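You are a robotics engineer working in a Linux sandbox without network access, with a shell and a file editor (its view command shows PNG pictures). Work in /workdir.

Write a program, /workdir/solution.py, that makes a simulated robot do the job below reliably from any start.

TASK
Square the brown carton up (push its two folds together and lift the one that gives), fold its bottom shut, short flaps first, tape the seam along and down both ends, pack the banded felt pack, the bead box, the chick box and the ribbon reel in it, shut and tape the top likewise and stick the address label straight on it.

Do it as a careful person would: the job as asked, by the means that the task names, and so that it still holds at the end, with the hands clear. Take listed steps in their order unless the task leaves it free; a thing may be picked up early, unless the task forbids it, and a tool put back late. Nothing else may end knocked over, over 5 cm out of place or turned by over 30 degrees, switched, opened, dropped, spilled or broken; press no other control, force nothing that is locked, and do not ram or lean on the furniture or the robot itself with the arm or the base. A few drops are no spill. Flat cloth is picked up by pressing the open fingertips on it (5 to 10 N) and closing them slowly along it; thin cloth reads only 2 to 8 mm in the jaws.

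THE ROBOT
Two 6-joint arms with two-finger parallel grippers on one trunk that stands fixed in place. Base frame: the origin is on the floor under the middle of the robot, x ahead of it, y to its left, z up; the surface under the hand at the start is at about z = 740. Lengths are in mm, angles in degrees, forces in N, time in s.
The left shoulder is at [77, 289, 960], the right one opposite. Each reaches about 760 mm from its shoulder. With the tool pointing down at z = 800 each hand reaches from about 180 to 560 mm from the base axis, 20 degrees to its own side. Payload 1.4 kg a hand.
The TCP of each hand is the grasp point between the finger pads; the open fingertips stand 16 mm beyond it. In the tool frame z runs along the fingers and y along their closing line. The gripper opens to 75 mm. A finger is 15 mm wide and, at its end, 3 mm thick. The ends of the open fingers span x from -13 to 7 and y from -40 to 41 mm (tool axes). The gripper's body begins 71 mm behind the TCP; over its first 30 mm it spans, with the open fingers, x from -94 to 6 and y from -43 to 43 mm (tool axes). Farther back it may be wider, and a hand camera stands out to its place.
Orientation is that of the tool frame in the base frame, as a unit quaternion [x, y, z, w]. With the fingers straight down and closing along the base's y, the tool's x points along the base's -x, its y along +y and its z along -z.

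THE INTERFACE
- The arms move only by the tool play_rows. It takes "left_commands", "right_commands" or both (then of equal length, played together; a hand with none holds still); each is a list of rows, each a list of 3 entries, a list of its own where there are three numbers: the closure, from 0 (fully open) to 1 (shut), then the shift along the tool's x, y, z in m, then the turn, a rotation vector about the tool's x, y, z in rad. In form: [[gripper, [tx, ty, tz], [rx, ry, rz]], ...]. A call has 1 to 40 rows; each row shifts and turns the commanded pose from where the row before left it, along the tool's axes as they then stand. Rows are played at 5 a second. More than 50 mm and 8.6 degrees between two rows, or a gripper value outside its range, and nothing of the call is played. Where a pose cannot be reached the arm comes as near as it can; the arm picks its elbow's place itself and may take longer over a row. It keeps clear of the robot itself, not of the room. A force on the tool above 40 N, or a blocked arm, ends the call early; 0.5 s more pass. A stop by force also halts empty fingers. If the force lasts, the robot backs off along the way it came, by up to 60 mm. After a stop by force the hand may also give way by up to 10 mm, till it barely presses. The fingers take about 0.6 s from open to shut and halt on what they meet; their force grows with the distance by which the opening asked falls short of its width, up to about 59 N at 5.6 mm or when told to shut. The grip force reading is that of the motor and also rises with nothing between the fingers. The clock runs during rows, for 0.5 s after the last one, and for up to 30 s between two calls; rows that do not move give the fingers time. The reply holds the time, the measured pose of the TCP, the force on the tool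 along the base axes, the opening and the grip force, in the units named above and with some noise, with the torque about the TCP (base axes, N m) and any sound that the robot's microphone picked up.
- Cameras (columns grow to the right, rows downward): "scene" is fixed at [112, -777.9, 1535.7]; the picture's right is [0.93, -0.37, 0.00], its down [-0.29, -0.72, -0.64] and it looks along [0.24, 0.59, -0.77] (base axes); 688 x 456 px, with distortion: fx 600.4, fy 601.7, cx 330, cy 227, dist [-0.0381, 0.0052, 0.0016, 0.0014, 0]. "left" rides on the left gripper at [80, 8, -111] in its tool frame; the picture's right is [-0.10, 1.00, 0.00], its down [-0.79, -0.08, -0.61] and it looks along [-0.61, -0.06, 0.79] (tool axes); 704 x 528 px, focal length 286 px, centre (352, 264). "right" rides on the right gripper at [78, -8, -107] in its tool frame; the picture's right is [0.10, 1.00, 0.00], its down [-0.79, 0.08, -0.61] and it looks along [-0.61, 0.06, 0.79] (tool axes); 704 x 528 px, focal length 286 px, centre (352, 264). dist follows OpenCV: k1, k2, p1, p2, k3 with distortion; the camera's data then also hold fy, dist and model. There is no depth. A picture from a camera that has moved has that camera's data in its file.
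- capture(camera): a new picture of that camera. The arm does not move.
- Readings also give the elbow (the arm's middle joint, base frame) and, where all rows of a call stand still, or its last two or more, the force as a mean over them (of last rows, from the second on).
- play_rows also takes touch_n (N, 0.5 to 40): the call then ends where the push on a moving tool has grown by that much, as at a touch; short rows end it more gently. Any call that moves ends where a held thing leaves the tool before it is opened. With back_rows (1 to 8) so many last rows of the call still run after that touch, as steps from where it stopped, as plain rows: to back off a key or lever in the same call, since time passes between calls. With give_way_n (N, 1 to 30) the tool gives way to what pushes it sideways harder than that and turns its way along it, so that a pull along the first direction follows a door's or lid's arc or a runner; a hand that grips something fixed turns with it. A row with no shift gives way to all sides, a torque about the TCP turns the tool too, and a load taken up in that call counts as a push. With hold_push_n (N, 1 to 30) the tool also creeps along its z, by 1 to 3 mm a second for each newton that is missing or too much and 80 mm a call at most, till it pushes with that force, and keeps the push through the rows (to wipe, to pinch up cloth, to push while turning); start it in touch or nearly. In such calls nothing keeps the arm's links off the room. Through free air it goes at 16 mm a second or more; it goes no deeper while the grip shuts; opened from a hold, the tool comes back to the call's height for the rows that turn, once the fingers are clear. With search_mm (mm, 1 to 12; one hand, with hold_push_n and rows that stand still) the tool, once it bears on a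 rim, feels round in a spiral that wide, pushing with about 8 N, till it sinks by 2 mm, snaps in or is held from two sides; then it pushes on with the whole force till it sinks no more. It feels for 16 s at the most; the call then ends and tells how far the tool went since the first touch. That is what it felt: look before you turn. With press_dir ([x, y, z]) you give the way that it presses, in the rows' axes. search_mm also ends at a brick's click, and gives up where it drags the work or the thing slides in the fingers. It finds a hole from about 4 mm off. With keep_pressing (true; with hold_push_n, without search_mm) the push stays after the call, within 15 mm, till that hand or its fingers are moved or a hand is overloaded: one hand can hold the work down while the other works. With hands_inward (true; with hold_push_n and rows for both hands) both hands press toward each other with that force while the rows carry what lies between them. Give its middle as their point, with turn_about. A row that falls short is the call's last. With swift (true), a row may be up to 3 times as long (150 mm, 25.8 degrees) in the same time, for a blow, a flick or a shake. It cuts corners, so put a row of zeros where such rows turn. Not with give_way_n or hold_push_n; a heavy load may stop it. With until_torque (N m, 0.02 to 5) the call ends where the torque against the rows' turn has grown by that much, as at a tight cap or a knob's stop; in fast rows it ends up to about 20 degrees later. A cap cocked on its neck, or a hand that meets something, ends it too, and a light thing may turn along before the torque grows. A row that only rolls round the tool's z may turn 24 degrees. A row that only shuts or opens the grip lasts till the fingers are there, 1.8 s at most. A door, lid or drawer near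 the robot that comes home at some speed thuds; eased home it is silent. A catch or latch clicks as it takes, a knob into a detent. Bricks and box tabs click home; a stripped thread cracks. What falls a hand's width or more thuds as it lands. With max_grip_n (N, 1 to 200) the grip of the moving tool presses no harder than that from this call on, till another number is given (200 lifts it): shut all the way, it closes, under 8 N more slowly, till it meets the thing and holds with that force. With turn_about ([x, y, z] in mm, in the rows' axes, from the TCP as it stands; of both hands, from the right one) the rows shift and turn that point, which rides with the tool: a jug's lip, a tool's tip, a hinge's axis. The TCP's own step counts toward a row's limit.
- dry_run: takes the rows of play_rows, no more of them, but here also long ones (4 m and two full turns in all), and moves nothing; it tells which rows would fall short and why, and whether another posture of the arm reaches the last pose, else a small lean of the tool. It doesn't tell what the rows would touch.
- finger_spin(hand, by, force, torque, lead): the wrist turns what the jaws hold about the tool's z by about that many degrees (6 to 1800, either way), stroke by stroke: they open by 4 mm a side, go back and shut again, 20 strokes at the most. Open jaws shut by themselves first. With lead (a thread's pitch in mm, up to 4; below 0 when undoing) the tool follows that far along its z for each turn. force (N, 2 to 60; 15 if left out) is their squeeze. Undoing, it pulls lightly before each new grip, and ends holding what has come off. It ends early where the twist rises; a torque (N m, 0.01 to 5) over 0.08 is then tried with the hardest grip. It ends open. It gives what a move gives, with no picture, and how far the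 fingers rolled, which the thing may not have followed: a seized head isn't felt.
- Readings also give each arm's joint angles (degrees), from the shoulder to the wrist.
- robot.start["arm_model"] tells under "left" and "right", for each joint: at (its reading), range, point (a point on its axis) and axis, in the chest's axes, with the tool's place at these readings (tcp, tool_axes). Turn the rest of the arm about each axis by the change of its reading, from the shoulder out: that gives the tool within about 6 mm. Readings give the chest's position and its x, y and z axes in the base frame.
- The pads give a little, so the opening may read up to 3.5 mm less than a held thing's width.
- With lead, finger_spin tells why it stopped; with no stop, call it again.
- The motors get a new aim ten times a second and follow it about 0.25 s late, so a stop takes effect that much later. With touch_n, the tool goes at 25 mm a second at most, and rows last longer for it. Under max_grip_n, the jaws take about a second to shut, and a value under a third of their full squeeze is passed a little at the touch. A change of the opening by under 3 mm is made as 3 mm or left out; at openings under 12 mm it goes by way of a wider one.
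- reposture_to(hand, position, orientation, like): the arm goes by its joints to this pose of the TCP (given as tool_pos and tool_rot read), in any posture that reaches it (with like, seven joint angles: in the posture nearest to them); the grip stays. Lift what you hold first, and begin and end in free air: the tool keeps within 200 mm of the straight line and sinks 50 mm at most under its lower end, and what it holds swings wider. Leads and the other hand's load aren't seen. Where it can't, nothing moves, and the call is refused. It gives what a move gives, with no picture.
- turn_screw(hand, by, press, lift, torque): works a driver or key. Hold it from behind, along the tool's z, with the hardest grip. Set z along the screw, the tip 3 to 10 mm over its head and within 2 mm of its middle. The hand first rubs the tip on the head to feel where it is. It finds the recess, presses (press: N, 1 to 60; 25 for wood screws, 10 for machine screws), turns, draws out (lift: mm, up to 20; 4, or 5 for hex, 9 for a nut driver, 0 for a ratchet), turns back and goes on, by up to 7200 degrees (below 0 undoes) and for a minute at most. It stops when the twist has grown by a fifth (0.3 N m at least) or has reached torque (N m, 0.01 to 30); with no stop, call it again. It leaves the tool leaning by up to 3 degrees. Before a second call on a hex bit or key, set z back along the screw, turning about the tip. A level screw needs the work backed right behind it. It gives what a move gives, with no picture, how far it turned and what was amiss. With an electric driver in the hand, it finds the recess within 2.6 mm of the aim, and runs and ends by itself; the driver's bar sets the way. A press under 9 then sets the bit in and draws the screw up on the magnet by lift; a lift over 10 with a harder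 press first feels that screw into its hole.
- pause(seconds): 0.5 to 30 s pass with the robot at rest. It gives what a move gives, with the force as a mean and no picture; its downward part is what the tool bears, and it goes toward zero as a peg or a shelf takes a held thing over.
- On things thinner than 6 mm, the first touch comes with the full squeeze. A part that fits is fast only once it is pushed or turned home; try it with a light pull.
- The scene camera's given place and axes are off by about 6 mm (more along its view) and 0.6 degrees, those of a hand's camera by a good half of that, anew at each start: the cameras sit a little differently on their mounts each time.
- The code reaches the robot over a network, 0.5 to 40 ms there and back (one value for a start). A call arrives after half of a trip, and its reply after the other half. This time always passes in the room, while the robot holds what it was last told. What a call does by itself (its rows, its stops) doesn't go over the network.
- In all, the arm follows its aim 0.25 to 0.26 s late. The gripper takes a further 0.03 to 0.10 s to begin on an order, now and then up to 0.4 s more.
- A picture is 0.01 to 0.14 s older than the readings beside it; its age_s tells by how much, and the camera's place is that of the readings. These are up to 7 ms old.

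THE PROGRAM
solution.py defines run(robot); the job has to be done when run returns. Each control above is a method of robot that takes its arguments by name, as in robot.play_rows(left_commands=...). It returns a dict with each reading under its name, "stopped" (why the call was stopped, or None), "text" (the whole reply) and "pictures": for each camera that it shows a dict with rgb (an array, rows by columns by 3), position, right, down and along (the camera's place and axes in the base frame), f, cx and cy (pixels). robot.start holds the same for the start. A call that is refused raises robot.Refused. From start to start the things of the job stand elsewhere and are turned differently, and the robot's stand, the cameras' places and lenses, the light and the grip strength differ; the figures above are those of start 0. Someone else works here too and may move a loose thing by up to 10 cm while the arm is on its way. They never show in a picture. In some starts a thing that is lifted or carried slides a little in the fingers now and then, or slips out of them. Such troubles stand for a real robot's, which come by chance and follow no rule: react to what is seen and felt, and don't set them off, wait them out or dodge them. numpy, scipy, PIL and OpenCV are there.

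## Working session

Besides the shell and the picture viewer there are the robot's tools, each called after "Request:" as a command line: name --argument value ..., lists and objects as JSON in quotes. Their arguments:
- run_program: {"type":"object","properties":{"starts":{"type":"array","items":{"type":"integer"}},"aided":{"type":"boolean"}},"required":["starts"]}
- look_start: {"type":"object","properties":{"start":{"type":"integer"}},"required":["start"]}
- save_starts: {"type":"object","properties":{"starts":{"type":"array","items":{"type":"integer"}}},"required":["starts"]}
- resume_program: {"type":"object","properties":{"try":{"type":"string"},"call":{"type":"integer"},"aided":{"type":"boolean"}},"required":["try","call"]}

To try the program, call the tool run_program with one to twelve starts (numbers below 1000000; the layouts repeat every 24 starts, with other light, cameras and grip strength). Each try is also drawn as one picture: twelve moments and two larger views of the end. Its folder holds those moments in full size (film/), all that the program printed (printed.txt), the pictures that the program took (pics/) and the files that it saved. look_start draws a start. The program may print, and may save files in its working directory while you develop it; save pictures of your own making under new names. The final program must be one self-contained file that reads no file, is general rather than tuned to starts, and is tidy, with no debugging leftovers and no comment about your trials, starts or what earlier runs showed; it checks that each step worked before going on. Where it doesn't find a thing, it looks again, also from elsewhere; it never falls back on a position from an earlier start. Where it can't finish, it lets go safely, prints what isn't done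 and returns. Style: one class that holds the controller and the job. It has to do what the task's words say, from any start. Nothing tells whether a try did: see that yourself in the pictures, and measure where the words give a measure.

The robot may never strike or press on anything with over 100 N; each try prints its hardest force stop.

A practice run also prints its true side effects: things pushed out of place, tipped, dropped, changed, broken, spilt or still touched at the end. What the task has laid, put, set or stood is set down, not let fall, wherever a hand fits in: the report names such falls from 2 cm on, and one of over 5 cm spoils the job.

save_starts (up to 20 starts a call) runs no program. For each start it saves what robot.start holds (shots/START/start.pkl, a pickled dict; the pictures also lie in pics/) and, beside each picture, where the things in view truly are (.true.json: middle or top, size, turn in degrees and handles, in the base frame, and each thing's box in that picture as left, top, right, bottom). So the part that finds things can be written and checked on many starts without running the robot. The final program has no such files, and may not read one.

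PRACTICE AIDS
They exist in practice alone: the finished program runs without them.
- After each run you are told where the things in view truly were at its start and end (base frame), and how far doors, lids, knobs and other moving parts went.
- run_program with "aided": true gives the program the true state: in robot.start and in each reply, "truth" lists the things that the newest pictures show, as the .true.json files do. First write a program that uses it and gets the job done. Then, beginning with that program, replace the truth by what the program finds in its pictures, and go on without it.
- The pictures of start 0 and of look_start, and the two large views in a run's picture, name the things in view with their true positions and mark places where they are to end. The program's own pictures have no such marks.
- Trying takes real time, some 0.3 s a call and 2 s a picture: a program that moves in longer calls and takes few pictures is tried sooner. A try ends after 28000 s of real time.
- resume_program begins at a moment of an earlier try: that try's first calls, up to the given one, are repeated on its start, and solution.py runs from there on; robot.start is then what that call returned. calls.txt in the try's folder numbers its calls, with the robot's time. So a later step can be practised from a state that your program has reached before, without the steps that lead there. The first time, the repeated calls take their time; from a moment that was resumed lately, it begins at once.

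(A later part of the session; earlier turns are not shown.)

View /workdir/v/o.png

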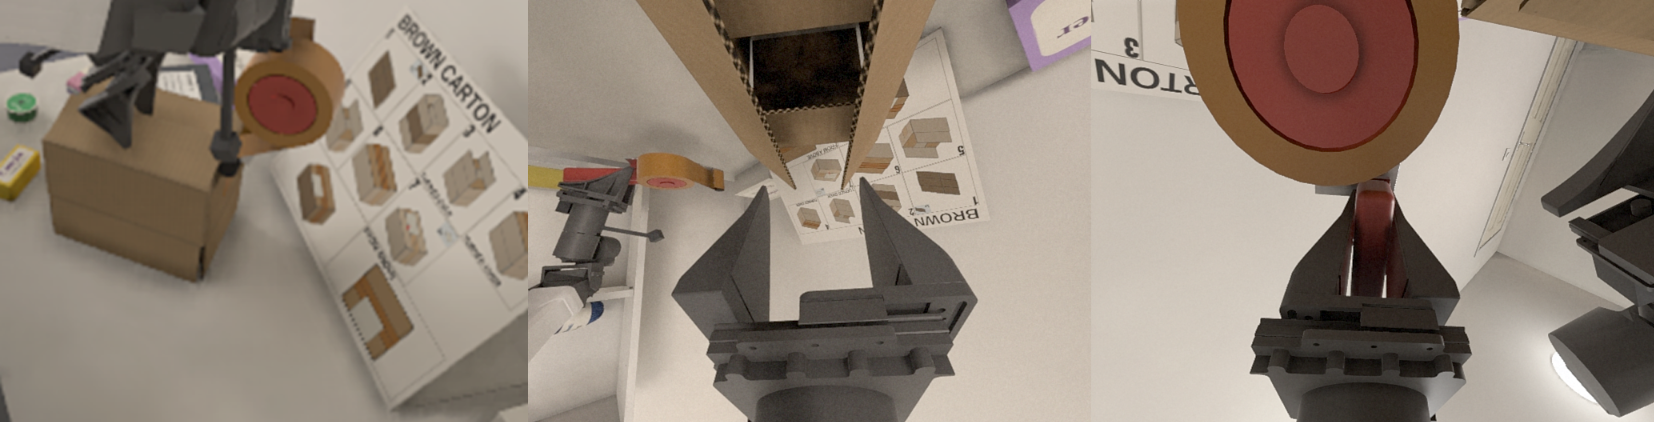

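```bash
cd /workdir; cat src/38_room.py src/40_square.py; grep -v 'stops so far.: 1}$' runs/115_start58/log.txt | cut -c1-170 | head -50
```

```text
    # ------------------------------------------------------------------ making room

    def ashore(self, block):
        """How far a level block stays from the table's near and left edges; beyond them, zero."""
        return max(((spots(block)[:, :2] - self.corner) * vec(1, -1)).min(), 0)

    def gap(self, names, zones):
        """How far some things stay from some zones."""
        return min(block_gaps(spots(block), zones).min() for name in names for block in bulk(name, self.places[name]).values())

    def work_zones(self, work):
        """Where the opened carton stands while it is shut, is turned over, and stands while it is packed."""
        return [patch((*work, WORK_AZIMUTH), -135, 135, 100), patch((*work, 0), -125, 115, 95), patch(PACKING, -125, 125, 95)]

    def flat_zones(self, goal):
        """Where the flat carton and the fingers go as it is drawn to a place, squared there and taken to be shut."""
        start, squared = self.places["flat carton"], vec(*goal[:2] + SLIDE * heading(goal[2])[:2], goal[2])
        return ([patch(between(start, goal, share), -110, 260, 124) for share in np.linspace(0.1, 1, 6)] + [patch(goal, -145, 290, 25)]
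                + [patch(place, -115, 115, 120) for place in np.linspace(squared, (*self.work, WORK_AZIMUTH - 180), 4)[:3]])

    def choose_work(self, best):
        """The place near the best one for both hands at which the carton has the most room while it is shut."""

        def dislike(work):
            zones = self.work_zones(work)
            return (np.linalg.norm((work - best) / vec(12, 30)) ** 2 + np.maximum(25 - self.gap(["feeder"], zones), 0) / 3
                    + (self.ashore(patch((*work, WORK_AZIMUTH), -100, 100, 65)) == 0) * (450 - work[0]) / 5
                    + sum(self.gap([name], zones) < 0 for name in GOODS if name in self.blocks))

        self.work = min(best + np.column_stack(combinations((-10, 0, 10), range(-45, 31, 15))), key=dislike)

    def awkwardness(self, goal):
        """How ill a place suits the squaring: for the arms' reach, the table's edge and the things that are in the way."""
        steps = [(2, 0, 0, 14, 0), (2, 18, 1, 0, 0), (30, 6, 0, 0, 0), (80, 4, 0, 0, 0), (105, 4, 0, 0, SLIDE)]
        ways, zones = self.squaring(on_table(goal), steps, dict.fromkeys(SIDE, 0)), self.flat_zones(goal)
        fixed = self.surroundings("table", "carton", *GOODS)
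        shortfalls = [(16 - margin(way["aims"]).min()) / 5 for way in ways.values()]
        shortfalls += [(20 - self.clearance(hand, way["q"], fixed, way["opening"]).min()) / 8 for hand, way in ways.items()]
        shortfalls += [(15 - self.gap(["feeder", "gun"], zones)) / 6, (15 - self.gap(["feeder"], [patch(goal, SLIDE - 195, 0, 124)])) / 6,
                       (370 - goal[0]) / 15, 3 * (self.ashore(patch(goal, -125, 270, 70)) == 0)]
        return (np.maximum(shortfalls, 0) ** 2).sum()

    def squaring_place(self, leeway):
        """The flat carton's own place if that is nearly as good as the best one near it, else the best one."""
        place = self.places["flat carton"]
        best = min(np.column_stack(combinations(range(350, 451, 20), range(-240, -89, 25), (-96, -90))),
                   key=lambda goal: self.awkwardness(goal) + np.linalg.norm(goal - place) / 100 + np.linalg.norm(goal - FLAT_PLACE) / 70
                   + 0.7 * sum(self.gap([name], self.flat_zones(goal)) < 10 for name in GOODS))
        near = np.linalg.norm((place - best) * vec(1, 1, 2)) < 4 * leeway
        return place if near or self.awkwardness(place) < self.awkwardness(best) + leeway else best

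    def free_places(self, name, zones, near):
        """Places for a thing that lie clear of the zones and of the other things, the roomiest and nearest first."""
        others = [footprint(block) for block in self.surroundings("table", name)]
        x, y, azimuth = combinations(np.arange(200, 620, 15), np.arange(-110, 380, 15), range(-90, 90, 30))
        points = np.column_stack([x, y, 0 * x + TABLE])[:, None] + spots((0 * Z, np.eye(3), GOODS[name])) @ np.swapaxes(turn(Z, azimuth), 1, 2)
        room = block_gaps(points, others).min(1)
        free = block_gaps(points, others + zones).min(1) > 20
        dislike = np.maximum(55 - room, 0) / 8 + np.hypot(x - near[0], y - near[1]) / 60
        for index in np.flatnonzero(free)[np.argsort(dislike[free])]:
            place = vec(x[index], y[index], azimuth[index])
            if self.ashore(bulk(name, place)[name]) > 14:
                yield place

    def tidy(self, zones):
        for name in sorted(GOODS, key=lambda name: self.places[name][1]):
            self.achieve(f"move the {name} out of the way", lambda: self.move_thing(
                name, chain(self.free_places(name, zones, STORE), self.free_places(name, [], STORE))), lambda: self.gap([name], zones) >= 8)

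    def plan_drag(self, poses, arms, push=7, above=50):
        """Ways on which both hands press on a face, far apart, and draw it along; a function gives its middle and axes."""
        steps = [(0, above, 0), (0, 4, 0), *[(share, 0, push) for share in (0, 0.33, 0.67, 1)], (1, 4, 0), (1, above, 0)]
        tools, blocks, choices = ATTITUDES[ATTITUDES[:, 2, 2] < -cos(30)], self.surroundings("carton", "table"), []
        for arm in arms:
            arm = arm * np.sign((poses(0.33)[1] @ arm)[1])
            with suppress(Trouble):
                choices.append(self.plan_both("draw the carton", {hand: dict(point=TIP, opening=0, touching=True, knots=[
                    press_knot(poses(share)[0] + poses(share)[1] @ (height * Z + SIDE[hand] * arm), Z, force, blocks, tools)
                    for share, height, force in steps]) for hand in SIDE}))
                choices[-1]["left"]["cost"] += (200 - np.linalg.norm(arm)) / 4
        return min(choices, key=lambda ways: sum(way["cost"] for way in ways.values()), default={"left": None})

    def draw_flat(self, goal):
        def place(share):
            start = self.places["flat carton"]
            return between(start, goal, share * 45 / max(abs(goal[2] - start[2]), 45))

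        def face(share):
            origin, axes = on_table(place(share))
            return origin + axes @ vec(HALF_WIDTH, 0, 7), axes

        self.follow(self.approach("flat carton", lambda: self.plan_drag(face, DRAG_ARMS)), range(1, 8))
        self.note("flat carton", place(1))
        self.locate("flat carton")

    def make_room(self):
        """Move the goods that are in the way, and draw the flat carton to where the hands can square it."""
        self.choose_work(WORK)
        for leeway in (2.5, 2.5, 3, 4, 6, 8):
            goal = self.squaring_place(leeway)
            self.tidy(self.work_zones(self.work) + self.flat_zones(goal))
            if goal is self.places["flat carton"]:
                return
            self.draw_flat(goal)
        raise Trouble("the flat carton doesn't come to where it has room")

    # ------------------------------------------------------------------ squaring the carton

    def squaring(self, flat, steps, heights):
        """Ways on which the fingertips push the two folds together while the right one follows its fold up.

        The hands lean, with the jaws so far open that one fingertip stands on the table while the other is level with
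        the fold. A step holds the wall's angle, the push, the right hand's lift, a gap to the folds and a slide.
        """
        origin, (along, away, _) = flat[0], flat[1].T
        deg, push, lift, gap, slide = np.array(steps, float).T
        low = origin + times(slide - HALF_LENGTH, along) + CARD * Z
        high = low + times(2 * HALF_LENGTH + 2 * HALF_WIDTH * cos(deg), along) + times(2 * HALF_WIDTH * sin(deg), Z)
        diagonal, risen, slope = unit(high - low), np.clip((deg - 20) / 70, 0, 1.3), np.tan(np.radians(GAUGE_LEAN))
        climb = np.clip(deg - 55, 0, 20)
        plans = {"left": (low + times(climb * cos(deg) - gap, along) + times(climb * sin(deg), Z),
                          times(slope + 0.8 * risen, along) + times(0.15 * risen, away),
                          times(push * (diagonal @ along), along) - times(3 * (gap <= 0) * (deg < 50), Z)),
                 "right": (high + times(gap, along), times(0.45 * risen, away) - slope * along,
                           times(lift, Z) - times(push, diagonal))}
        ways = {}
        for hand, (place, lean, force) in plans.items():
            q = self.solve(hand, place + times(heights[hand], Z), frame(lean - Z, -away), GAUGE_TIP[hand])
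            ways[hand] = dict(q=q, aims=self.loaded(hand, q, force, GAUGE_TIP[hand]), opening=GAUGE[hand])
        return ways

    def open_up(self):
        """Push the folds together, lift the right one past the square and slide the carton to where it has room."""
        ways = self.approach("flat carton", lambda: self.squaring(
            on_table(self.places["flat carton"]), [(2, 0, 0, 14, 0)] * 3, dict.fromkeys(SIDE, vec(55, 20, -11))))
        flat = on_table(self.places["flat carton"])
        self.follow(ways, [1, 2], mm=6)
        heights = {hand: self.pose(hand, point=GAUGE_TIP[hand])[0][2] - self.pose(hand, ways[hand]["q"][2], GAUGE_TIP[hand])[0][2] - 11
                   for hand in SIDE}
        steps = [(deg, push, lift, 0, 0) for deg, push, lift in (
            (2, 0, -3), (2, 3, -3), (2, 6, -2), (2, 12, 0), (2, 18, 1), (5, 18, 1), (9, 18, 1), (13, 14, 1), (20, 9, 0),
            (30, 6, 0), (45, 4, 0), (60, 4, 0))]
        steps += [(deg, 4, 0, 0, share * SLIDE) for deg, share in ((70, 0), (80, 0), (88, 0.5), (96, 1), (105, 1))]
        self.follow(self.squaring(flat, steps, heights), range(len(steps)), deg=2.5)
        return flat[0] + SLIDE * flat[1][:, 0], flat[1]

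    def overbend(self, flat):
        """The right fingertip bends the walls far past the square, so that they spring back to it."""
        origin, (along, away, _) = flat[0], flat[1].T
        self.lift_off("left", 70 * Z - 90 * along)
        self.park("left")
        deg = vec(112, 120, 127, 133, 137, 128, 120, 112, 104, 96, 88)
        radius = 2 * HALF_WIDTH + np.where(np.arange(11) > 4, 1.2 * np.maximum(125 - deg, 0), 0)
        place = origin + times(HALF_LENGTH + radius * cos(deg), along) + times(CARD + radius * sin(deg), Z)
        q = self.solve("right", place, self.pose("right")[1], GAUGE_TIP["right"])
        force = times(np.where(np.arange(11) > 4, np.clip((deg - 105) / 12, 0, 3), 4), -Z)
        ways = {"right": dict(q=q, aims=self.loaded("right", q, force, GAUGE_TIP["right"]))}
        self.track(ways, [0, 1, 2, 3, 4, 4], gain=0.5, most=7, mm=12)
        self.call("pause", seconds=20)
        self.follow(ways, range(5, 11), mm=18)
        self.lift_off("right", 30 * Z + 60 * along)

    def square(self):
        self.make_room()
        flat = self.open_up()
        self.overbend(flat)
        self.expect(lying(flat[0][:2], self.places["flat carton"][2] + 180), OPEN, OPEN)
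        self.locate("carton")
 38  59.0 survey flat 0.98 [377 -270 -97]; gun 0.95 [518 -697 7]; feeder 0.68 [520 12 -89]; ribbon 0.96 [367 37 3]; felt 0.98 [258 109 2]; bead 0.56 [519 -124 206]; chick
 38  59.0 == step 0 find the things cpu 16
 38  59.0 == step 1 turn the tape gun to the hand cpu 0
 41  80.6    fit bead box 1 x1 0.96 [519 -124 207] d [1 0 0]
 56 107.3    fit chick box 1 x1 0.97 [395 -81 68] d [0 -0 -0]
 71 135.3    fit ribbon reel 1 x1 0.90 [368 37 5] d [0 -0 2]
 86 162.5    fit carton 2 x1 0.98 [377 -271 -97] d [0 -1 -0]
 91 174.2    fit carton 2 x1 0.99 [361 -252 -91] d [11 -12 -1]
 94 180.5    fit carton 2 x1 0.98 [361 -253 -91] d [-0 -1 -0]
 99 191.9    fit carton 2 x1 0.99 [358 -249 -91] d [8 -9 -1]
102 198.2    fit carton 2 x1 0.99 [358 -249 -91] d [-0 -1 -0]
107 209.7    fit carton 2 x1 0.99 [357 -249 -90] d [7 -9 -0]
110 212.9    fit carton 2 x1 0.99 [357 -249 -90] d [-1 -1 -0]
128 269.8    fit carton 2 x1 0.37 [356 -313 -2 -6 3 4 0 -17 -0 -3 -1 0] d [0 1 -2]
128 269.8    fit carton 2 x11 0.44 [285 -320 0 -6 -4 -16 -0 10 0 0 -0 0] d [-71 -6 0]
128 269.8    fit carton 2 x1 0.99 [359 -159 -91] d [3 91 -0]
128 269.8 BOX [356 -239 746] az88 x[-0.03 -1.00 -0.00]z[1.00 -0.03 0.00] btf:1 rw:2
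          skew -90
131 278.0    fit carton 2 x1 0.99 [361 -158 -91] d [2 1 -1]
136 291.8    fit carton 2 x1 0.99 [353 -227 -90] d [3 13 -0]
139 298.1    fit carton 2 x1 0.98 [352 -228 -91] d [-1 -0 -0]
144 309.7    fit carton 2 x1 0.99 [350 -232 -89] d [0 8 1]
147 312.9    fit carton 2 x1 0.99 [350 -233 -89] d [-0 -1 0]
Trouble while trying to square the carton up: an arm was stopped at its work.
156 335.6    fit carton 2 x1 0.55 [365 -271 -84] d [15 -38 5]
156 335.6    fit carton 2 x1 0.70 [367 -271 -82] d [-5 -3 -2]
159 338.2    fit carton 2 x1 0.68 [368 -270 -81] d [18 -37 8]
159 338.2    fit carton 2 x1 0.68 [368 -270 -81] d [-4 2 -1]
197 396.9    fit carton 18 x1 0.71 [370 -271 -81] d [20 -38 9]
197 396.9    fit carton 18 x1 0.70 [371 -270 -80] d [-1 -2 0]
FAIL Trouble("the flat carton can't be found as it should be") [('achieve', 2235), ('recover', 2219), ('locate', 157), ('locate', 1247)]
```

View /workdir/runs/115_start58/film.png

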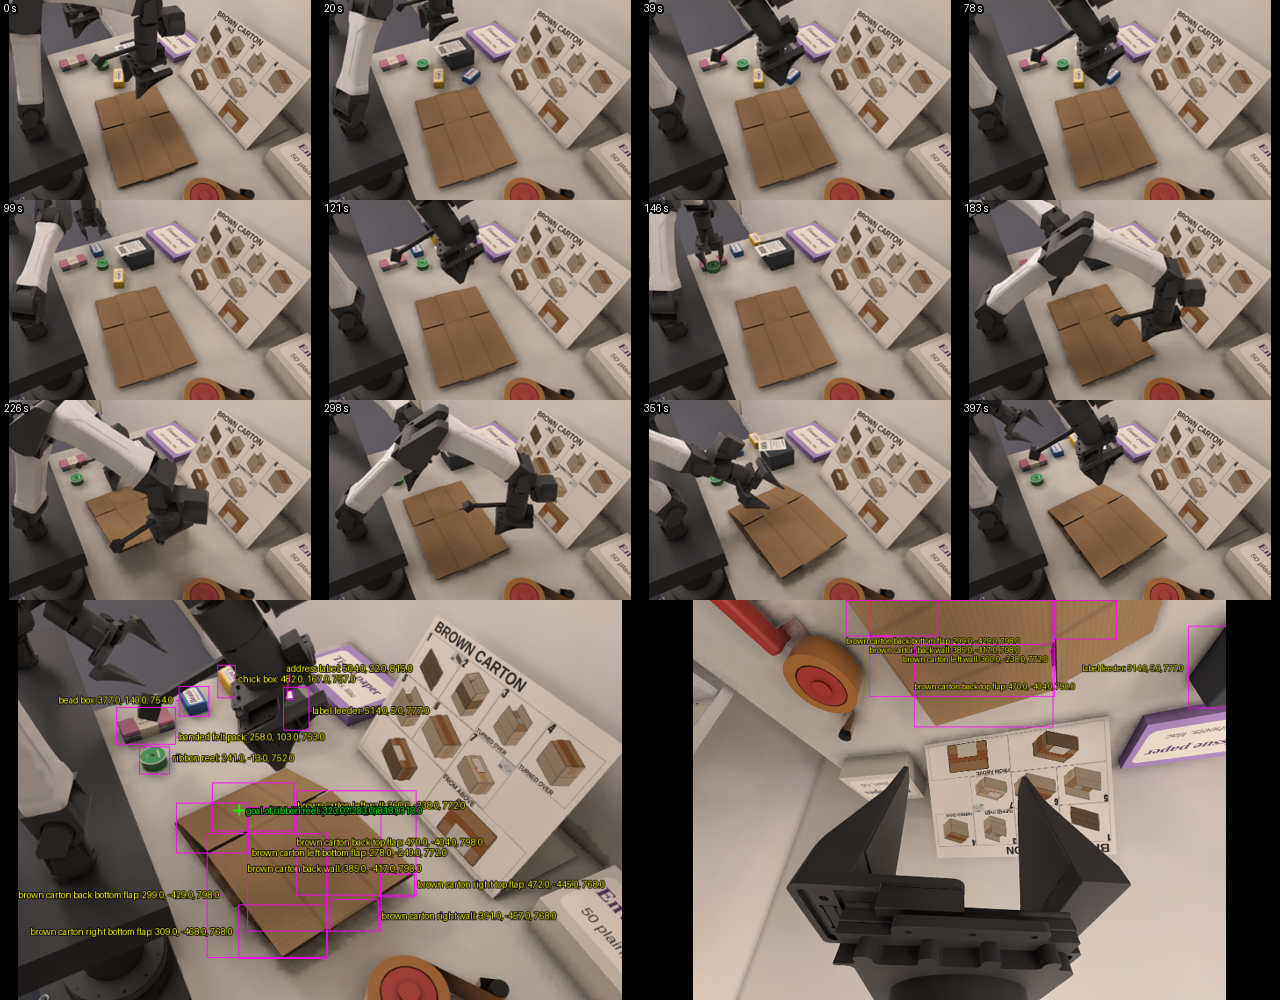

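```bash
cd /workdir; cat > ts.py <<'E'
"ts.py RUN START a b : gauge tips in the flat carton's frame"
import sys; sys.path.insert(0,'/workdir')
from x3 import *
r,k,a,b=map(int,sys.argv[1:5])
for c in range(a,b+1):
    try: st=load_state(r,c,k)
    except Exception as e: continue
    g=Dev(None,None,at=1); g.__dict__.update(st); rd=g.reading
    if c==a: O,B=on_table(g.places['flat carton']); print(f0(g.places['flat carton']), {h:f1(e[:9]) for h,e in g.error.items()})
    print(c,'%.0f'%rd['t'],*['%s %s F%s w%.1f m%.0f'%(h[0],f1(B.T@(g.pose(h,None,GAUGE_TIP[h])[0]-O)),f0(B.T@g.push(h,GAUGE_TIP[h])),rd[h+'_grip_width'],margin(g.aim[h])) for h in SIDE],'gap %.0f'%g.clearance('left',g.angles('left'),[g.blocks['feeder']]),(rd.get('stopped') or '')[:40])
E
python3 ts.py 115 58 110 120; python3 ts.py 115 58 147 153; for k in 15 55 56 57 59 60 62 51 61 65 66; do n=$(grep 'step 2' runs/115_start$k/log.txt | awk '{print $1}'); python3 ts.py 115 $k $((n-18)) $((n-13)) | sed -n '1p;4,7p' | cut -c1-130; done
```

```text
[357 -249 -90] {'left': '[0.1 -0.2 0.1 1.5 2.0 0.4 12.3 1.5 0.5]', 'right': '[0.5 0.2 0.1 0.5 -0.0 0.2 13.9 3.1 3.5]'}
110 213 l [-123.1 1.7 64.0] F[0 -0 -0] w3.1 m45 r [269.2 2.8 63.1] F[0 -0 0] w17.0 m15 gap 52 
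111 214 l [-123.2 0.4 58.9] F[-0 -0 -0] w3.1 m45 r [273.5 -0.7 63.1] F[0 -0 0] w17.0 m14 gap 48 
112 217 l [-122.8 -0.9 2.3] F[2 0 -3] w3.1 m47 r [276.5 -1.3 8.1] F[-1 0 -4] w16.8 m23 gap 19 
114 229 l [-79.4 6.4 11.9] F[20 1 -8] w3.6 m54 r [232.6 41.5 167.8] F[-16 -0 -7] w15.5 m44 gap 22 
115 232 l [-169.2 5.7 78.3] F[-1 0 1] w3.1 m50 r [131.1 -8.6 146.0] F[-3 1 -2] w17.0 m44 gap 33 
116 236 l [-652.6 -6.2 285.2] F[0 -2 4] w3.1 m28 r [130.7 -8.9 145.9] F[-3 1 -2] w17.0 m44 gap 83 
117 236 l [-652.6 -6.1 285.2] F[0 -2 4] w3.1 m28 r [124.8 -7.8 134.7] F[-1 1 -2] w17.0 m46 gap 83 
118 237 l [-652.6 -6.1 285.2] F[0 -2 4] w3.1 m28 r [104.6 -5.3 126.6] F[-1 1 -0] w17.0 m49 gap 83 
119 238 l [-652.7 -6.1 285.3] F[0 -2 4] w3.1 m28 r [86.4 -4.7 120.5] F[-1 1 -1] w17.0 m45 gap 83 
120 239 l [-652.7 -6.1 285.3] F[0 -2 4] w3.1 m28 r [73.1 -3.1 112.5] F[-1 1 -1] w17.0 m43 gap 83 
[350 -232 -89] {'left': '[0.1 -0.2 0.1 1.5 2.0 0.4 12.3 1.5 0.5]', 'right': '[0.5 0.2 0.1 0.5 -0.0 0.2 13.9 3.1 3.5]'}
147 313 l [-122.8 1.7 63.7] F[0 -0 -0] w3.1 m52 r [272.7 0.7 64.7] F[-0 -0 -0] w16.3 m18 gap 51 
148 314 l [-121.6 -1.3 59.7] F[-0 0 -0] w3.1 m52 r [274.1 0.8 63.5] F[0 -0 0] w16.3 m17 gap 50 
149 317 l [-123.7 -0.6 2.3] F[3 0 -4] w3.2 m55 r [275.5 0.0 8.0] F[-1 -0 -4] w16.2 m26 gap 27 
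151 330 l [-78.1 -2.4 6.9] F[0 0 0] w3.1 m55 r [226.1 44.1 165.0] F[-0 1 -0] w16.3 m54 gap 36 stopped in row 15 (right hand): the arm 
152 331 l [-100.5 1.3 67.3] F[-1 -1 1] w3.1 m56 r [223.5 42.0 164.8] F[0 2 -1] w16.3 m54 gap 40 
153 332 l [-100.9 1.8 66.9] F[-1 -1 1] w3.1 m56 r [221.4 38.3 163.4] F[0 1 -1] w16.3 m55 gap 39 
[374 -221 -101] {'left': '[0.3 -1.0 -0.1 -0.6 2.7 -0.3 -5.6 1.9 -1.8]', 'right': '[0.6 0.0 0.4 3.2 -0.2 2.9 19.7 3.3 1.7]'}
91 164 l [-124.7 1.5 2.0] F[2 0 -3] w4.3 m24 r [276.8 3.2 9.4] F[-2 -0 -6] w16.7 m40 gap 123 
93 176 l [-48.8 -0.7 18.6] F[2 0 1] w4.3 m43 r [128.6 -0.2 152.8] F[-2 1 -4] w16.7 m43 gap 126 
94 178 l [-141.1 2.1 85.1] F[0 0 0] w4.3 m38 r [128.7 -0.4 152.7] F[-2 1 -4] w16.7 m43 gap 87 
[365 -214 -93] {'left': '[-0.1 -0.3 -0.4 -0.6 -0.2 0.8 -2.1 3.5 -0.4]', 'right': '[0.3 0.4 0.5 2.1 -1.5 -2.9 20.2 -0.0 4.8]'}
93 191 l [-120.4 2.9 2.6] F[2 0 -3] w4.0 m44 r [276.2 2.1 10.8] F[-2 -0 -6] w16.7 m35 gap 12 
95 203 l [-45.4 1.0 19.5] F[1 -0 2] w3.8 m53 r [127.2 -2.8 153.4] F[-1 1 -4] w16.9 m46 gap 47 
96 206 l [-132.9 4.2 85.8] F[-2 -0 1] w4.0 m48 r [126.7 -3.0 153.3] F[-1 0 -3] w16.9 m46 gap 33 
[353 -148 -90] {'left': '[-0.3 -0.1 -0.2 0.1 -1.1 1.2 3.4 2.7 -0.1]', 'right': '[-0.0 0.7 0.3 2.0 -1.7 1.2 17.2 -1.9 3.5]'}
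65 121 l [-123.7 -0.4 1.9] F[2 0 -5] w3.0 m70 r [276.2 5.3 7.3] F[-2 0 -5] w16.7 m43 gap 32 
67 133 l [-51.9 -0.0 18.9] F[4 -0 0] w2.9 m53 r [126.5 0.1 152.7] F[-2 1 -5] w16.9 m39 gap 50 
68 135 l [-142.3 -0.2 85.4] F[-1 -0 1] w3.0 m47 r [126.4 -0.3 152.8] F[-2 1 -5] w17.1 m39 gap 60 bash: 138
632
633: arithmetic syntax error in expression (error token is "632
633")
bash: 93
540
541: arithmetic syntax error in expression (error token is "540
541")
bash: 78
596
597: arithmetic syntax error in expression (error token is "596
597")
bash: 126
608
609: arithmetic syntax error in expression (error token is "608
609")
bash: 103
654
655: arithmetic syntax error in expression (error token is "654
655")
bash: 108
587
588: arithmetic syntax error in expression (error token is "587
588")
bash: 85
539
540: arithmetic syntax error in expression (error token is "539
540")
bash: 108
563
564: arithmetic syntax error in expression (error token is "563
564")
```

```bash
cd /workdir; cat src/35_look.py; cat src/28_sight.py
```

```text
    # ------------------------------------------------------------------ seeing

    def view(self, hand):
        """A new picture; the table in the camera's first one sets what counts as white."""
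        picture = self.call("capture", camera=hand)["pictures"][hand]
        if hand not in self.white:
            view = View(hand, self.angles(hand), picture, 1)
            colours = view.sample(view.rgb, view.pixels(MAP[60:130, 60:250], self.error[hand])).reshape(-1, 3)
            colours = colours[np.ptp(colours, axis=1) < 0.22 * colours.max(1)]
            self.white[hand] = np.median(colours[colours.sum(1) > 0.7 * np.percentile(colours.sum(1), 80)], 0)
        return View(hand, self.angles(hand), picture, self.white[hand])

    def from_above(self, views, masks, height):
        """A map of the share of the views in whose masks each spot at a height above the table lies."""
        votes, seen, points = 0, 0.02, MAP + height * Z
        for view, mask in zip(views, masks):
            pixels = view.pixels(points, self.error[view.hand])
            sight = view.camera(self.error[view.hand])[0] - points
            weight = unit(sight)[..., 2] ** 4 * np.nan_to_num(view.sample(mask | (1 - view.hidden()), pixels))
            votes, seen = votes + weight * np.nan_to_num(view.sample(mask, pixels)), seen + weight
        return np.float32(votes / seen)

    def search(self, views, name):
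        """Places and turns at which a thing's colour shows from above, the best first."""
        model, scores = rigid_model(name, (0, 0, 0)), []
        top = max(centre[2] + np.abs(axes[2]) @ half for centre, axes, half in model["shape"](model["guess"]))
        share = self.from_above(views, [view.patches(model["colour"]) for view in views], top - TABLE - 3)
        grid = np.stack(np.meshgrid(*[np.arange(-80, 81) * MAP_STEP] * 2, 0, indexing="ij"), -1)[:, :, 0]
        for deg in TURNS[name]:
            gaps = block_gaps(grid, [footprint(block) for block in model["shape"]((0, 0, deg))])
            inside, ring = gaps < 2, (gaps > 8) & (gaps < 30)
            scores.append(cv2.filter2D(share, -1, inside / inside.sum() - 0.7 * ring / ring.sum(), borderType=cv2.BORDER_CONSTANT))
        scores = np.array(scores)
        for _ in range(3):
            way, *cell = np.unravel_index(scores.argmax(), scores.shape)
            yield vec(*MAP[tuple(cell)][:2], TURNS[name][way])
            scores[:, np.linalg.norm(MAP - MAP[tuple(cell)], axis=-1) < 70] = -1

    def fit(self, views, models, slack, gates=GATES, hints=()):
        """Fit things to the outlines in some views, and with them the errors of the arms that took the views.

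        A model holds a colour, a function that gives blocks, a guess of its arguments and how far they may be off.
        Gates tell, in falling order, by how many pixels an outline may miss. A hint gives residuals of an arm's errors.
        Tells for each thing its arguments and how many points of outline agree with it.
        """
        hands = {view.hand for view in views}
        state = {**{name: model["guess"] for name, model in models.items()}, **{hand: self.error[hand] for hand in hands}}
        guess, spread = {**state, **self.calibration}, {**{name: model["spread"] for name, model in models.items()}, **dict.fromkeys(hands, slack)}
        edges = {name: [view.outline(model["colour"]) for view in views] for name, model in models.items()}
        owner = {name: np.repeat(np.arange(len(views)), [edge.shape[1] for edge in edges[name]]) for name in models}
        edges = {name: np.concatenate(edges[name], 1) for name in models}

        def misses(state, chosen, side=0):
            origins, axes = (np.array(part) for part in zip(*[view.camera(state[view.hand]) for view in views]))
            return [views[0].focal * ray_gaps(origins[owner[name][some]], apply(axes[owner[name][some]], edges[name][side, some]),
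                                              models[name]["shape"](state[name])) for name, some in chosen.items()]

        def residuals(state):
            return np.concatenate([weights * np.concatenate(misses(state, chosen))] + [hint(state) for hint in hints]
                                  + [(state[key] - guess[key]) / spread[key] for key in state])

        every = {name: np.arange(len(owner[name])) for name in models}
        for gate in gates:
            chosen, weights = {}, []
            for name, miss, outer in zip(models, misses(state, every), misses(state, every, 1)):
                some = np.flatnonzero((np.abs(miss) < 2.5 * gate) & (outer - miss > 0.5))
                chosen[name] = some = some[::1 + len(some) // 500]
                trust = 1 / (1 + (miss[some] / gate) ** 2) ** 2
                total = np.bincount(owner[name][some], trust, len(views))[owner[name][some]]
                weights.append(np.sqrt(trust * np.minimum(8 / total, 0.5)) / max(0.7, gate / 6))
            weights, free = np.concatenate(weights), [(key, step) for key in state for step in np.diag(spread[key]) if step.max() > 0.02]
            now = residuals(state)
            slopes = np.array([residuals({**state, key: state[key] + step / 100}) - now for key, step in free]).T * 100
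            for (key, step), amount in zip(free, np.linalg.lstsq(slopes, -now, rcond=None)[0]):
                state[key] = state[key] + amount * step
        self.error = {**self.error, **{hand: state[hand] for hand in hands}}
        return {name: (state[name], np.sum((np.abs(miss) < 1.5) & (outer - miss > 0.5)))
                for name, miss, outer in zip(models, misses(state, every), misses(state, every, 1))}

    def match(self, views, colour, blocks):
        """How well blocks agree with the views, up to 1: their colour fills them and ends at their outline."""
        pixels = np.stack(np.meshgrid(np.arange(3, 704, 5), np.arange(3, 528, 5)), -1).reshape(-1, 2)
        counts = np.zeros((2, 2))
        for view in views:
            origin, axes = view.camera(self.error[view.hand])
            gaps = view.focal * ray_gaps(origin[None], view.rays(pixels) @ axes.T, blocks)
            filled, plain, hidden = (image[pixels[:, 1], pixels[:, 0]] for image in (view.patches(colour), view.mask(colour), view.hidden()))
            shown = (hidden == 0) | (plain == 1)
            for row, (zone, right) in enumerate((((-12 < gaps) & (gaps < -2), filled), ((2 < gaps) & (gaps < 12), 1 - plain))):
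                counts[row] += right[zone & shown].sum(), (zone & shown).sum()
        return (counts[:, 0] / (counts[:, 1] + 3)).sum() - 1

    def best_fit(self, views, model, shifts, slack=0 * SLACK):
        """Fit a thing from several guesses; tells how well the best fit matches, and its arguments."""
        fits = []
        for shift in shifts:
            guess = model["guess"] + np.pad(shift, (0, len(model["guess"]) - 3))
            self.error = {**self.error, **{view.hand: self.calibration[view.hand] for view in views}}
            arguments, count = self.fit(views, {"thing": {**model, "guess": guess}}, slack + 0.001)["thing"]
            fits.append((count, arguments, self.error))
        _, arguments, self.error = max(fits, key=lambda fit: fit[0])
        return self.match(views, model["colour"], model["shape"](arguments)), arguments

    def find(self, views, name):
        """Search the whole table for a thing; tells how well it matches, and its place."""
        turns = (0, 45, 90, 135) if name.endswith("box") else (0,)
        fits = []
        for place in self.search(views, name):
            fits.append(self.best_fit(views, rigid_model(name, place), [deg * Z for deg in turns]))
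            if fits[-1][0] > FAIR_MATCH:
                break
        return max(fits, key=lambda fit: fit[0])

    def right_way_round(self, views, place):
        """The flat carton's outline is the same after half a turn, but the slots between its flaps lie off its middle."""
        other = vec(*place[:2] + 2 * HALF_WIDTH * heading(place[2])[:2], place[2] + 180)
        across, along = combinations((-100, -85, -70, 70, 85, 100), range(34, 47, 2))
        slots = np.column_stack([along, across, 10 + 0 * along]).reshape(6, -1, 3)

        def darkness(place):
            origin, axes = on_table(place)
            values = np.vstack([view.sample(view.value, view.pixels(origin + slots @ axes.T, self.error[view.hand])) for view in views])
            return np.nanmedian(values.min(1) / values.max(1))

        return min((place, other), key=darkness)

    def note(self, name, place):
        self.places[name] = place
        self.blocks.update(bulk(name, place))

    def expect(self, box, upper, lower, skew=0.0):
        """Note the opened carton's pose, the angles of its flaps and its skew."""
        self.box, self.bends = box, np.r_[skew, upper, lower]
        self.forget("carton")
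        self.blocks.update({f"carton {number}": block for number, block in enumerate(placed(panels(skew, upper, lower), *box))})

    def model(self, name):
        return carton_model(self.box, self.bends) if name == "carton" else rigid_model(name, self.places[name])

    def adopt(self, name, arguments):
        if name == "carton":
            centre, axes = self.box
            self.expect((vec(*arguments[:2], centre[2]), turn(Z, arguments[2]) @ axes), arguments[4:8], arguments[8:], arguments[3])
        else:
            self.note(name, arguments)
        if "carton" in name:
            self.last_seen = self.box, self.bends

    def recall(self, box, bends):
        """Take the carton to be as it was at some time, flat or opened, and tell by which name it goes then."""
        if box:
            self.expect(box, bends[1:5], bends[5:], bends[0])
            return "carton"
        self.box = self.bends = None
        self.forget("carton")
        self.note("flat carton", self.places["flat carton"])
        return "flat carton"

    def corners(self, name):
        """Points that move with a thing."""
        model = self.model(name)
        return np.array([centre for centre, _, _ in model["shape"](model["guess"])[:4]])

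    def overview(self, target, hands=SIDE, slant=1.0):
        """Views of a spot from afar, one from each hand that is free and can get there."""
        sight, tasks = ATTITUDES @ SIGHT, {}
        for hand in hands:
            if not self.held[hand]:
                wish = unit(slant * (0.5 * X - 0.8 * SIDE[hand] * Y) - 1.4 * Z)
                place = target - 340 * sight
                dislike = 40 * (1 - sight @ wish) + ((self.solve(hand, place, ATTITUDES, CAMERA) - PARKED) ** 2).sum(1) / 2500
                task = dict(knots=[dict(place=place, axes=ATTITUDES, dislike=dislike, blocks=self.surroundings())],
                            point=CAMERA, opening=STROKE)
                way = self.plan(hand, **task)
                tasks.update({hand: task} if way and way["cost"] < 16 else {})
        if not tasks:
            raise NoWay("the hands find no way to look")
        ways = self.plan_both("look", tasks) if len(tasks) == 2 else {
            hand: self.plan_one(hand, "look", **task) for hand, task in tasks.items()}
        self.arrive(ways)
        return [self.view(hand) for hand in ways]

    def glance(self, name, hands):
        """Look at a thing from where the hands are; tells whether it shows near its place."""
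        views, model = [self.view(hand) for hand in hands], self.model(name)
        score, arguments = self.best_fit(views, {**model, "spread": np.minimum(model["spread"], 3)}, [0 * Z], SLACK)
        if score < GOOD_MATCH:
            score, arguments = self.best_fit(views, model, [0 * Z], SLACK)
        if name == "carton":
            self.error = dict(self.calibration)
            return score > FAIR_MATCH and np.linalg.norm((arguments - model["guess"])[:3] * vec(1, 1, 1.5)) < 7
        if score > FAIR_MATCH:
            self.note(name, arguments)
        return score > FAIR_MATCH

    def find_opened(self, views, model):
        """Search for the opened carton round its place, and where the most of its colour shows."""
        share = cv2.blur(self.from_above(views, [view.patches("carton") for view in views], HALF_HEIGHT), (41, 41))
        shift = (MAP[np.unravel_index(share.argmax(), share.shape)] - self.box[0]) * (1 - Z)
        return self.best_fit(views, model, SHIFTS + [shift + deg * Z for deg in (0, -30, 30)])

    def spot(self, views, name):
        """Look for a thing in some views, near its place first; tells how well it matches, and its model's arguments."""
        model = self.model(name)
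        score, arguments = self.best_fit(views, model, [0 * Z])
        if score < GOOD_MATCH + 0.1 * (name == "carton"):
            other = self.find_opened(views, model) if name == "carton" else self.find(views, name)
            score, arguments = other if other[0] > score + 0.03 else (score, arguments)
        return score, self.right_way_round(views, arguments) if name == "flat carton" and score > GOOD_MATCH else arguments

    def locate(self, name):
        """Look for a thing from afar, at last from all round, and tell the views that show it.

        The carton may be as it is expected to be, or still as it was last seen.
        """
        target, states = self.corners(name).mean(0), [(self.box, self.bends)]
        if "carton" in name and self.last_seen[1] is not self.bends:
            states.append(self.last_seen)
        for look in (lambda: self.overview(target), lambda: self.overview(target, slant=0.3), self.tour):
            with suppress(Trouble):
                views, found = look(), []
                for state in states:
                    if not found or found[0][0] < SURE_MATCH:
                        found.append((*self.spot(views, self.recall(*state) if "carton" in name else name), state))
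                score, arguments, state = max(found, key=lambda fit: fit[0])
                good = score > (FAIR_MATCH if name in GOODS else GOOD_MATCH - 0.1 * ("carton" not in name))
                if "carton" in name:
                    name = self.recall(*(state if good else states[0]))
                if good:
                    self.adopt(name, arguments)
                    return views
        raise Trouble(f"the {name} can't be found as it should be")

    def on_top(self, views):
        """Maps, one for each view, of how strong the colour of the carton's top is, in steps of 2 mm from its middle."""
        centre, axes = self.box
        grid = np.stack(np.meshgrid(np.arange(-104, 105, 2), np.arange(-74, 75, 2), HALF_HEIGHT + CARD / 2, indexing="ij"), -1)[:, :, 0]
        return np.array([view.sample(view.saturation, view.pixels(centre + grid @ axes.T, self.error[view.hand])) for view in views])

    def tour(self, scatter=0.0):
        """Views of the whole table from both hands."""
        views = []
        for hand in ("right", "left"):
            self.park(OTHER[hand])
            for q in SURVEY[hand] + scatter * self.random.normal(size=np.shape(SURVEY[hand])):
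                if margin(q) > 1 and self.clearance(hand, q, self.surroundings()) > 5:
                    with suppress(Trouble):
                        self.travel({hand: q}, {hand: self.opening[hand] if self.held[hand] else STROKE})
                        views.append(self.view(hand))
        return views

    def survey(self, views):
        """Find all things, and with them the errors of both arms."""
        hints = [fingertip_hint([view for view in views if view.hand == hand]) for hand in SIDE]
        name = "flat carton"
        place = self.fit(views, {name: rigid_model(name, next(self.search(views, name)))}, UNKNOWN, GATES, hints)[name][0]
        self.calibration = self.error
        models = {name: rigid_model(name, self.right_way_round(views, place))}
        models.update({name: rigid_model(name, self.find(views, name)[1]) for name in TURNS if name not in models})
        self.calibration = dict.fromkeys(SIDE, np.zeros(15))
        for name, (place, _) in self.fit(views, models, UNKNOWN, GATES[2:], hints).items():
            self.note(name, place)
        self.calibration = self.error
        bare = self.from_above(views, [np.uint8((view.saturation < 0.12) & (view.value > 0.55)) for view in views], 0) > 0.6
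        covered = block_gaps(MAP, [footprint(block) for name, place in self.places.items() for block in bulk(name, place).values()]) < 0
        self.corner = table_corner(cv2.morphologyEx(np.uint8(bare | covered), cv2.MORPH_CLOSE, np.ones((15, 15))))
        return {name: self.match(views, model["colour"], model["shape"](self.places[name])) for name, model in models.items()}


# What the things look like: hue and saturation from and to, and the most brightness beside the table's.
COLOURS = {"carton": (22, 40, 0.27, 0.8, 2), "gun": (-10, 12, 0.42, 1, 2), "feeder": (200, 225, 0.09, 0.32, 0.62),
           "felt pack": (312, 348, 0.2, 0.6, 2), "bead box": (205, 222, 0.4, 1, 2), "chick box": (40, 60, 0.5, 1, 2),
           "ribbon reel": (115, 160, 0.3, 1, 2)}
FEEDER, LABEL, LABEL_PLACE = vec(59.5, 54.2, 35.6), vec(38, 57, 0.1), vec(0, -30, 75)
# The panels of the flat carton: middle, slope, half length and half width.
FLAT = ((0, 0, 1.9, 0, 112, 48), (0, 0, 1.9, 0, 106.5, 124.4), (-36, 0, 7.9, 2, 76, 45), (-35, 0, 7.9, 2, 71.3, 121.2),
        (151, 0, 10.6, 0, 111, 48), (150, 0, 10.6, 0, 106.7, 124.4), (186, 0, 4.4, 2, 76, 45), (185, 0, 4.4, 2, 71.3, 121.2))
OPEN_TIPS = np.array([(5.5, -39.1, 15), (5.5, 39.1, 15)], float)
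TURNS = {"flat carton": range(-180, 0, 10), "gun": range(-180, 180, 8), "feeder": range(-130, -49, 10), "ribbon reel": (0,),
         **dict.fromkeys(("felt pack", "bead box", "chick box"), range(0, 180, 15))}
FAIR_MATCH, GOOD_MATCH, SURE_MATCH = 0.5, 0.8, 0.93
SHIFTS = [70 * heading(deg) for deg in range(0, 360, 60)] + [25 * Z, -25 * Z]
GATES = (24, 16, 10, 6, 4, 2.5, 1.5, 1.5)
CAMERA, SIGHT = vec(80, 0, -111), unit(vec(-0.3, 0, 1))
MAP_STEP = 4.0
MAP = np.stack(np.meshgrid(np.arange(60, 760, MAP_STEP), np.arange(-740, 460, MAP_STEP), TABLE, indexing="ij"), -1)[:, :, 0]

# How far the errors of an arm (joints, base, camera's place, camera's turn) may lie from none, and from the calibrated ones.
UNKNOWN = vec(0.6, 0.6, 0.7, 3, 2, 2.5, 12, 4, 5, 4, 3, 5, 0.3, 0.3, 0.3)
SLACK = np.repeat([0.3, 2, 0.01, 0.01], [6, 3, 3, 3])

# Joint angles from which the hands look over the table, and which together show the errors of the joints.
SURVEY = {"left": ((22, 0, 108, 78, 87, 22), (1, 25, 78, 76, 78, 1), (14, 35, 72, 52, 90, 14), (29, 15, 125, 11, 40, 106),
                   (37, 49, 42, 75, 38, -12), (64, 52, 45, 68, 112, -41), (52, 32, 96, 6, 107, -71),
                   (22, 12, 121, 30, 37, -97), (58, -20, 156, -11, 102, -46)),
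          "right": ((0, -4, 112, 79, 90, 0), (-32, 37, 64, 78, 82, -33), (-31, 19, 101, 67, 43, -85),
                    (7, -29, 165, -7, 106, -88), (66, 26, 109, 77, 138, -83), (31, 34, 64, 78, 83, 31),
                    (64, -5, 123, 42, 126, 89), (-22, 34, 97, 63, 44, 80), (-17, -76, 139, 64, 86, -39))}


def placed(blocks, centre, axes):
    return [(centre + axes @ middle, axes @ own, half) for middle, own, half in blocks]


def disc(centre, radius, half_height):
    return [(centre, turn(Z, deg), vec(1.017 * radius * cos(15), 1.017 * radius * sin(15), half_height)) for deg in range(0, 180, 30)]


def panels(skew, upper, lower):
    """Blocks for the walls and flaps of a carton, about its middle; the flaps' angles come in the order of FLAPS."""
    across, blocks = heading(90 - skew), []
    for (axis, sign), up, down in zip(FLAPS.values(), upper, lower):
        out = sign * (np.cross(across, Z), Y)[axis]
        middle = sign * (HALF_LENGTH * X, HALF_WIDTH * across)[axis] + out * CARD / 2
        half, height = ((HALF_WIDTH, SHORT_CREASE), (HALF_LENGTH, HALF_HEIGHT))[axis]
        blocks.append((middle, frame(Z, out), vec(CARD / 2, half, height)))
        for end, deg in ((1, up), (-1, down)):
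            way = end * cos(deg) * Z - sin(deg) * out
            blocks.append((middle + end * height * Z + way * FLAP / 2, frame(way, cos(deg) * out + end * sin(deg) * Z),
                           vec(CARD / 2, half - 3.3, FLAP / 2)))
    return blocks


def looks(name):
    """Blocks for the coloured parts of a thing that keeps its shape, about the point on the table that tells its place."""
    if name == "gun":
        return disc(ROLL + (GUN_HEIGHT + 23.5) * Z, 36.8, 3) + [(vec(-227.3, 31, GUN_HEIGHT), np.eye(3), vec(65.3, 10, 15.6))]
    if name == "flat carton":
        return [(vec(*middle), turn(Y, -slope), vec(half_length, half_width, 1.9)) for *middle, slope, half_length, half_width in FLAT]
    if name == "felt pack":
        return [(vec(37.5 * side, 0, 24.2), np.eye(3), vec(17.5, 26.1, 2)) for side in (1, -1)]
    half = GOODS.get(name, FEEDER)
    return disc(half[2] * Z, half[0] - 2, half[2] + 0.6) if half[0] == half[1] else [(half[2] * Z, np.eye(3), half)]


def on_table(place):
    """The pose that belongs to x, y and a turn."""
    return vec(*place[:2], TABLE), turn(Z, place[2])


def table_corner(top):
    """The table's near left corner in a map of its top; walls look like it, so its edges are taken where the floor shows."""
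    near = 100 - int(np.median(np.cumprod(top[100::-1, 110:200], 0).sum(0))) + 1
    left = 160 + int(np.median(np.cumprod(top[near + 8:near + 35, 160:], 1).sum(1))) - 1
    return MAP[near, left, :2]


def rigid_model(name, place, spread=(30, 30, 20)):
    """What fit needs to know of a thing that keeps its shape."""
    blocks = looks(name)
    return dict(colour=name.replace("flat ", ""), shape=lambda p: placed(blocks, *on_table(p)), guess=vec(*place), spread=vec(*spread))


def footprint(block):
    """A level block drawn out up and down without end."""
    centre, axes, half = block
    return centre, axes, np.where(np.abs(axes[2]) > 0.9, 2000, half)


def spots(block):
    """Points spread over a level block."""
    centre, axes, half = block
    x, y = combinations(np.linspace(-1, 1, 7), np.linspace(-1, 1, 5))
    return centre + times(x * half[0], axes[:, 0]) + times(y * half[1], axes[:, 1])


def patch(place, first, last, half_width):
    """A piece of the table and all above it, from first to last along the heading of a place."""
    origin, axes = on_table(place)
    return origin + axes[:, 0] * (first + last) / 2, axes, vec((last - first) / 2, half_width, 2000)


def between(start, goal, share, pivot=HALF_WIDTH * X):
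    """The place of a thing on its way to another, as it turns about a point of its own: the flat carton's middle."""
    first, last = (place[:2] + (turn(Z, place[2]) @ pivot)[:2] for place in (start, goal))
    azimuth = start[2] + share * (goal[2] - start[2])
    return vec(*first + share * (last - first) - (turn(Z, azimuth) @ pivot)[:2], azimuth)


def bulk(name, place):
    """The blocks that the arms have to keep clear of, for a thing at a place."""
    origin, axes = on_table(place)
    if name == "gun":
        return gun_blocks(lying_gun(place))
    if name == "feeder":
        return {name: (origin + FEEDER[2] * Z, axes, FEEDER), "feeder label": (origin + axes @ LABEL_PLACE, axes, LABEL)}
    if name == "flat carton":
        return {"carton": (origin + axes @ vec(HALF_WIDTH, 0, 6), axes, vec(186, 124, 6))}
    return {name: (origin + GOODS[name][2] * Z, axes, GOODS[name])}


def carton_model(box, angles):
    """What fit needs to know of the opened carton; its angles are its skew and those of its upper and lower flaps."""
    centre, axes = box
    loose = np.r_[1 if min(angles[1:5]) > 85 or min(angles[5:]) > 85 else 10, np.where(angles[1:] > 85, 0.01, 5 + angles[1:] / 4)]
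    return dict(colour="carton", guess=np.r_[centre[:2], 0, angles], spread=np.r_[25, 25, 12, loose],
                shape=lambda p: placed(panels(p[3], p[4:8], p[8:]), vec(*p[:2], centre[2]), turn(Z, p[2]) @ axes))


def ray_gaps(origins, directions, blocks):
    """The angle (rad) by which each ray misses the blocks; it is negative for a ray that hits."""
    middle, axes, half = (np.array(part) for part in zip(*blocks))
    start = origins @ axes - middle[:, None] @ axes
    way, half = directions @ axes, half[:, None]
    one, two = [1, 2, 0], [2, 0, 1]
    beyond = np.abs(np.cross(start, way)) - half[..., one] * np.abs(way[..., two]) - half[..., two] * np.abs(way[..., one])
    return ((beyond / np.sqrt(1.0001 - way ** 2)).max(-1) / np.maximum(-(start * way).sum(-1), 80)).min(0)


class View:
    """A picture of a hand's camera, with the joint readings at which it was taken."""

    def __init__(self, hand, q, picture, white):
        self.hand, self.q, self.focal, self.middle = hand, q, picture["f"], vec(picture["cx"], picture["cy"]) - 0.5
        position, tool = forward(hand, q)[:2]
        self.mount = tool.T @ (picture["position"] - position), tool.T @ frame(picture["along"], picture["right"])
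        self.edges = {}
        self.rgb = np.float32(picture["rgb"] / white)
        self.hue, self.saturation, self.value = cv2.split(cv2.cvtColor(cv2.GaussianBlur(self.rgb, (0, 0), 1.1), cv2.COLOR_RGB2HSV))

    def camera(self, error):
        """The camera's true place and axes, given the errors of the joints, of the arm's base and of the mount."""
        position, tool = forward(self.hand, self.q + offsets(self.q, error))[:2]
        twist = Rotation.from_rotvec(error[12:], degrees=True).as_matrix()
        return position + error[6:9] + tool @ (self.mount[0] + error[9:12]), tool @ twist @ self.mount[1]

    def pixels(self, points, error):
        origin, axes = self.camera(error)
        local = (points - origin) @ axes
        return self.middle + self.focal * local[..., :2] / np.maximum(local[..., 2:], 1)

    def mask(self, colour):
        first, last, pale, strong, bright = COLOURS[colour]
        mask = ((self.hue - first) % 360 < last - first) & (pale < self.saturation) & (self.saturation < strong)
        return cv2.morphologyEx(np.uint8(mask & (0.07 < self.value) & (self.value < bright)), cv2.MORPH_OPEN, np.ones((3, 3)))

    def patches(self, colour):
        """The mask of a colour, with printed fields and other gaps filled in."""
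        mask = self.mask(colour)
        for contour in cv2.findContours(cv2.morphologyEx(mask, cv2.MORPH_CLOSE, np.ones((5, 5))), cv2.RETR_EXTERNAL, cv2.CHAIN_APPROX_SIMPLE)[0]:
            cv2.fillConvexPoly(mask, cv2.convexHull(contour), 1)
        return mask

    def hidden(self):
        """Where the picture shows the robot's dark parts."""
        return np.uint8((self.value < 0.52) & (self.saturation < 0.14))

    @staticmethod
    def sample(image, pixels):
        pixels = np.float32(pixels)
        return cv2.remap(np.float32(image), pixels[..., 0], pixels[..., 1], cv2.INTER_LINEAR, borderValue=(np.nan,) * 3)

    def rays(self, pixels):
        return unit(np.column_stack([(pixels - self.middle) / self.focal, np.ones(len(pixels))]))

    def outline(self, colour):
        if colour not in self.edges:
            self.edges[colour] = self.trace(colour)
        return self.edges[colour]

    def trace(self, colour):
        """Rays, in the camera's axes, to the edge of what has a colour where nothing dark lies beyond, and just outside it."""
        contours = [c[:, 0] for c in cv2.findContours(self.mask(colour), cv2.RETR_EXTERNAL, cv2.CHAIN_APPROX_NONE)[0] if len(c) > 24]
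        if not contours:
            return np.zeros((2, 0, 3))
        points = np.vstack([c[::3] for c in contours])
        tangent = np.vstack([(np.roll(c, -3, 0) - np.roll(c, 3, 0))[::3] for c in contours]) + 1e-6
        out = unit(tangent[:, ::-1] * vec(-1, 1))
        across = points[:, None] + out[:, None] * np.arange(-3, 4.1, 0.5)[:, None]
        colours = self.sample(self.rgb, across)
        step = colours[:, :2].mean(1) - colours[:, -2:].mean(1)
        inside = ((colours - colours[:, -2:].mean(1, keepdims=True)) * step[:, None]).sum(-1) / ((step ** 2).sum(-1)[:, None] + 1e-6)
        points = points + out * (np.clip(inside, 0, 1).sum(1, keepdims=True) / 2 - 2.85)
        good = (self.sample(self.value, across)[:, -1] > 0.5) & (np.linalg.norm(step, axis=1) > 0.15)
        return np.array([self.rays(points[good]), self.rays(points[good] + out[good])])


def fingertip_hint(views):
    """A function that tells how far the open fingertips, as one hand's views show them, lie from where its errors put them."""
    view, found = views[0], []
    position, tool = forward(view.hand, view.q + offsets(view.q, np.zeros(15)))[:2]
    image = np.percentile([other.value + other.saturation for other in views], 75, axis=0)
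    for tip in OPEN_TIPS:
        end, shaft = view.pixels(position + np.array([tip, tip - vec(2, -np.sign(tip[1]), 10)]) @ tool.T, np.zeros(15))
        pixels = end + np.stack(np.meshgrid(*[np.arange(-24, 24, 0.25)] * 2), -1)
        window = view.sample(image, pixels)
        parts = cv2.connectedComponents(np.uint8(window < np.percentile(window, (4, 70)).mean()))[1]
        finger = pixels[parts == np.bincount(parts[-1])[1:].argmax() + 1]
        reach = finger @ unit(end - shaft)
        found.append(finger[reach > reach.max() - 2].mean(0))

    def hint(errors):
        mount = np.r_[np.zeros(9), errors[view.hand][9:]]
        return (view.pixels(position + OPEN_TIPS @ tool.T, mount) - found).ravel() / 0.8

    return hint
```

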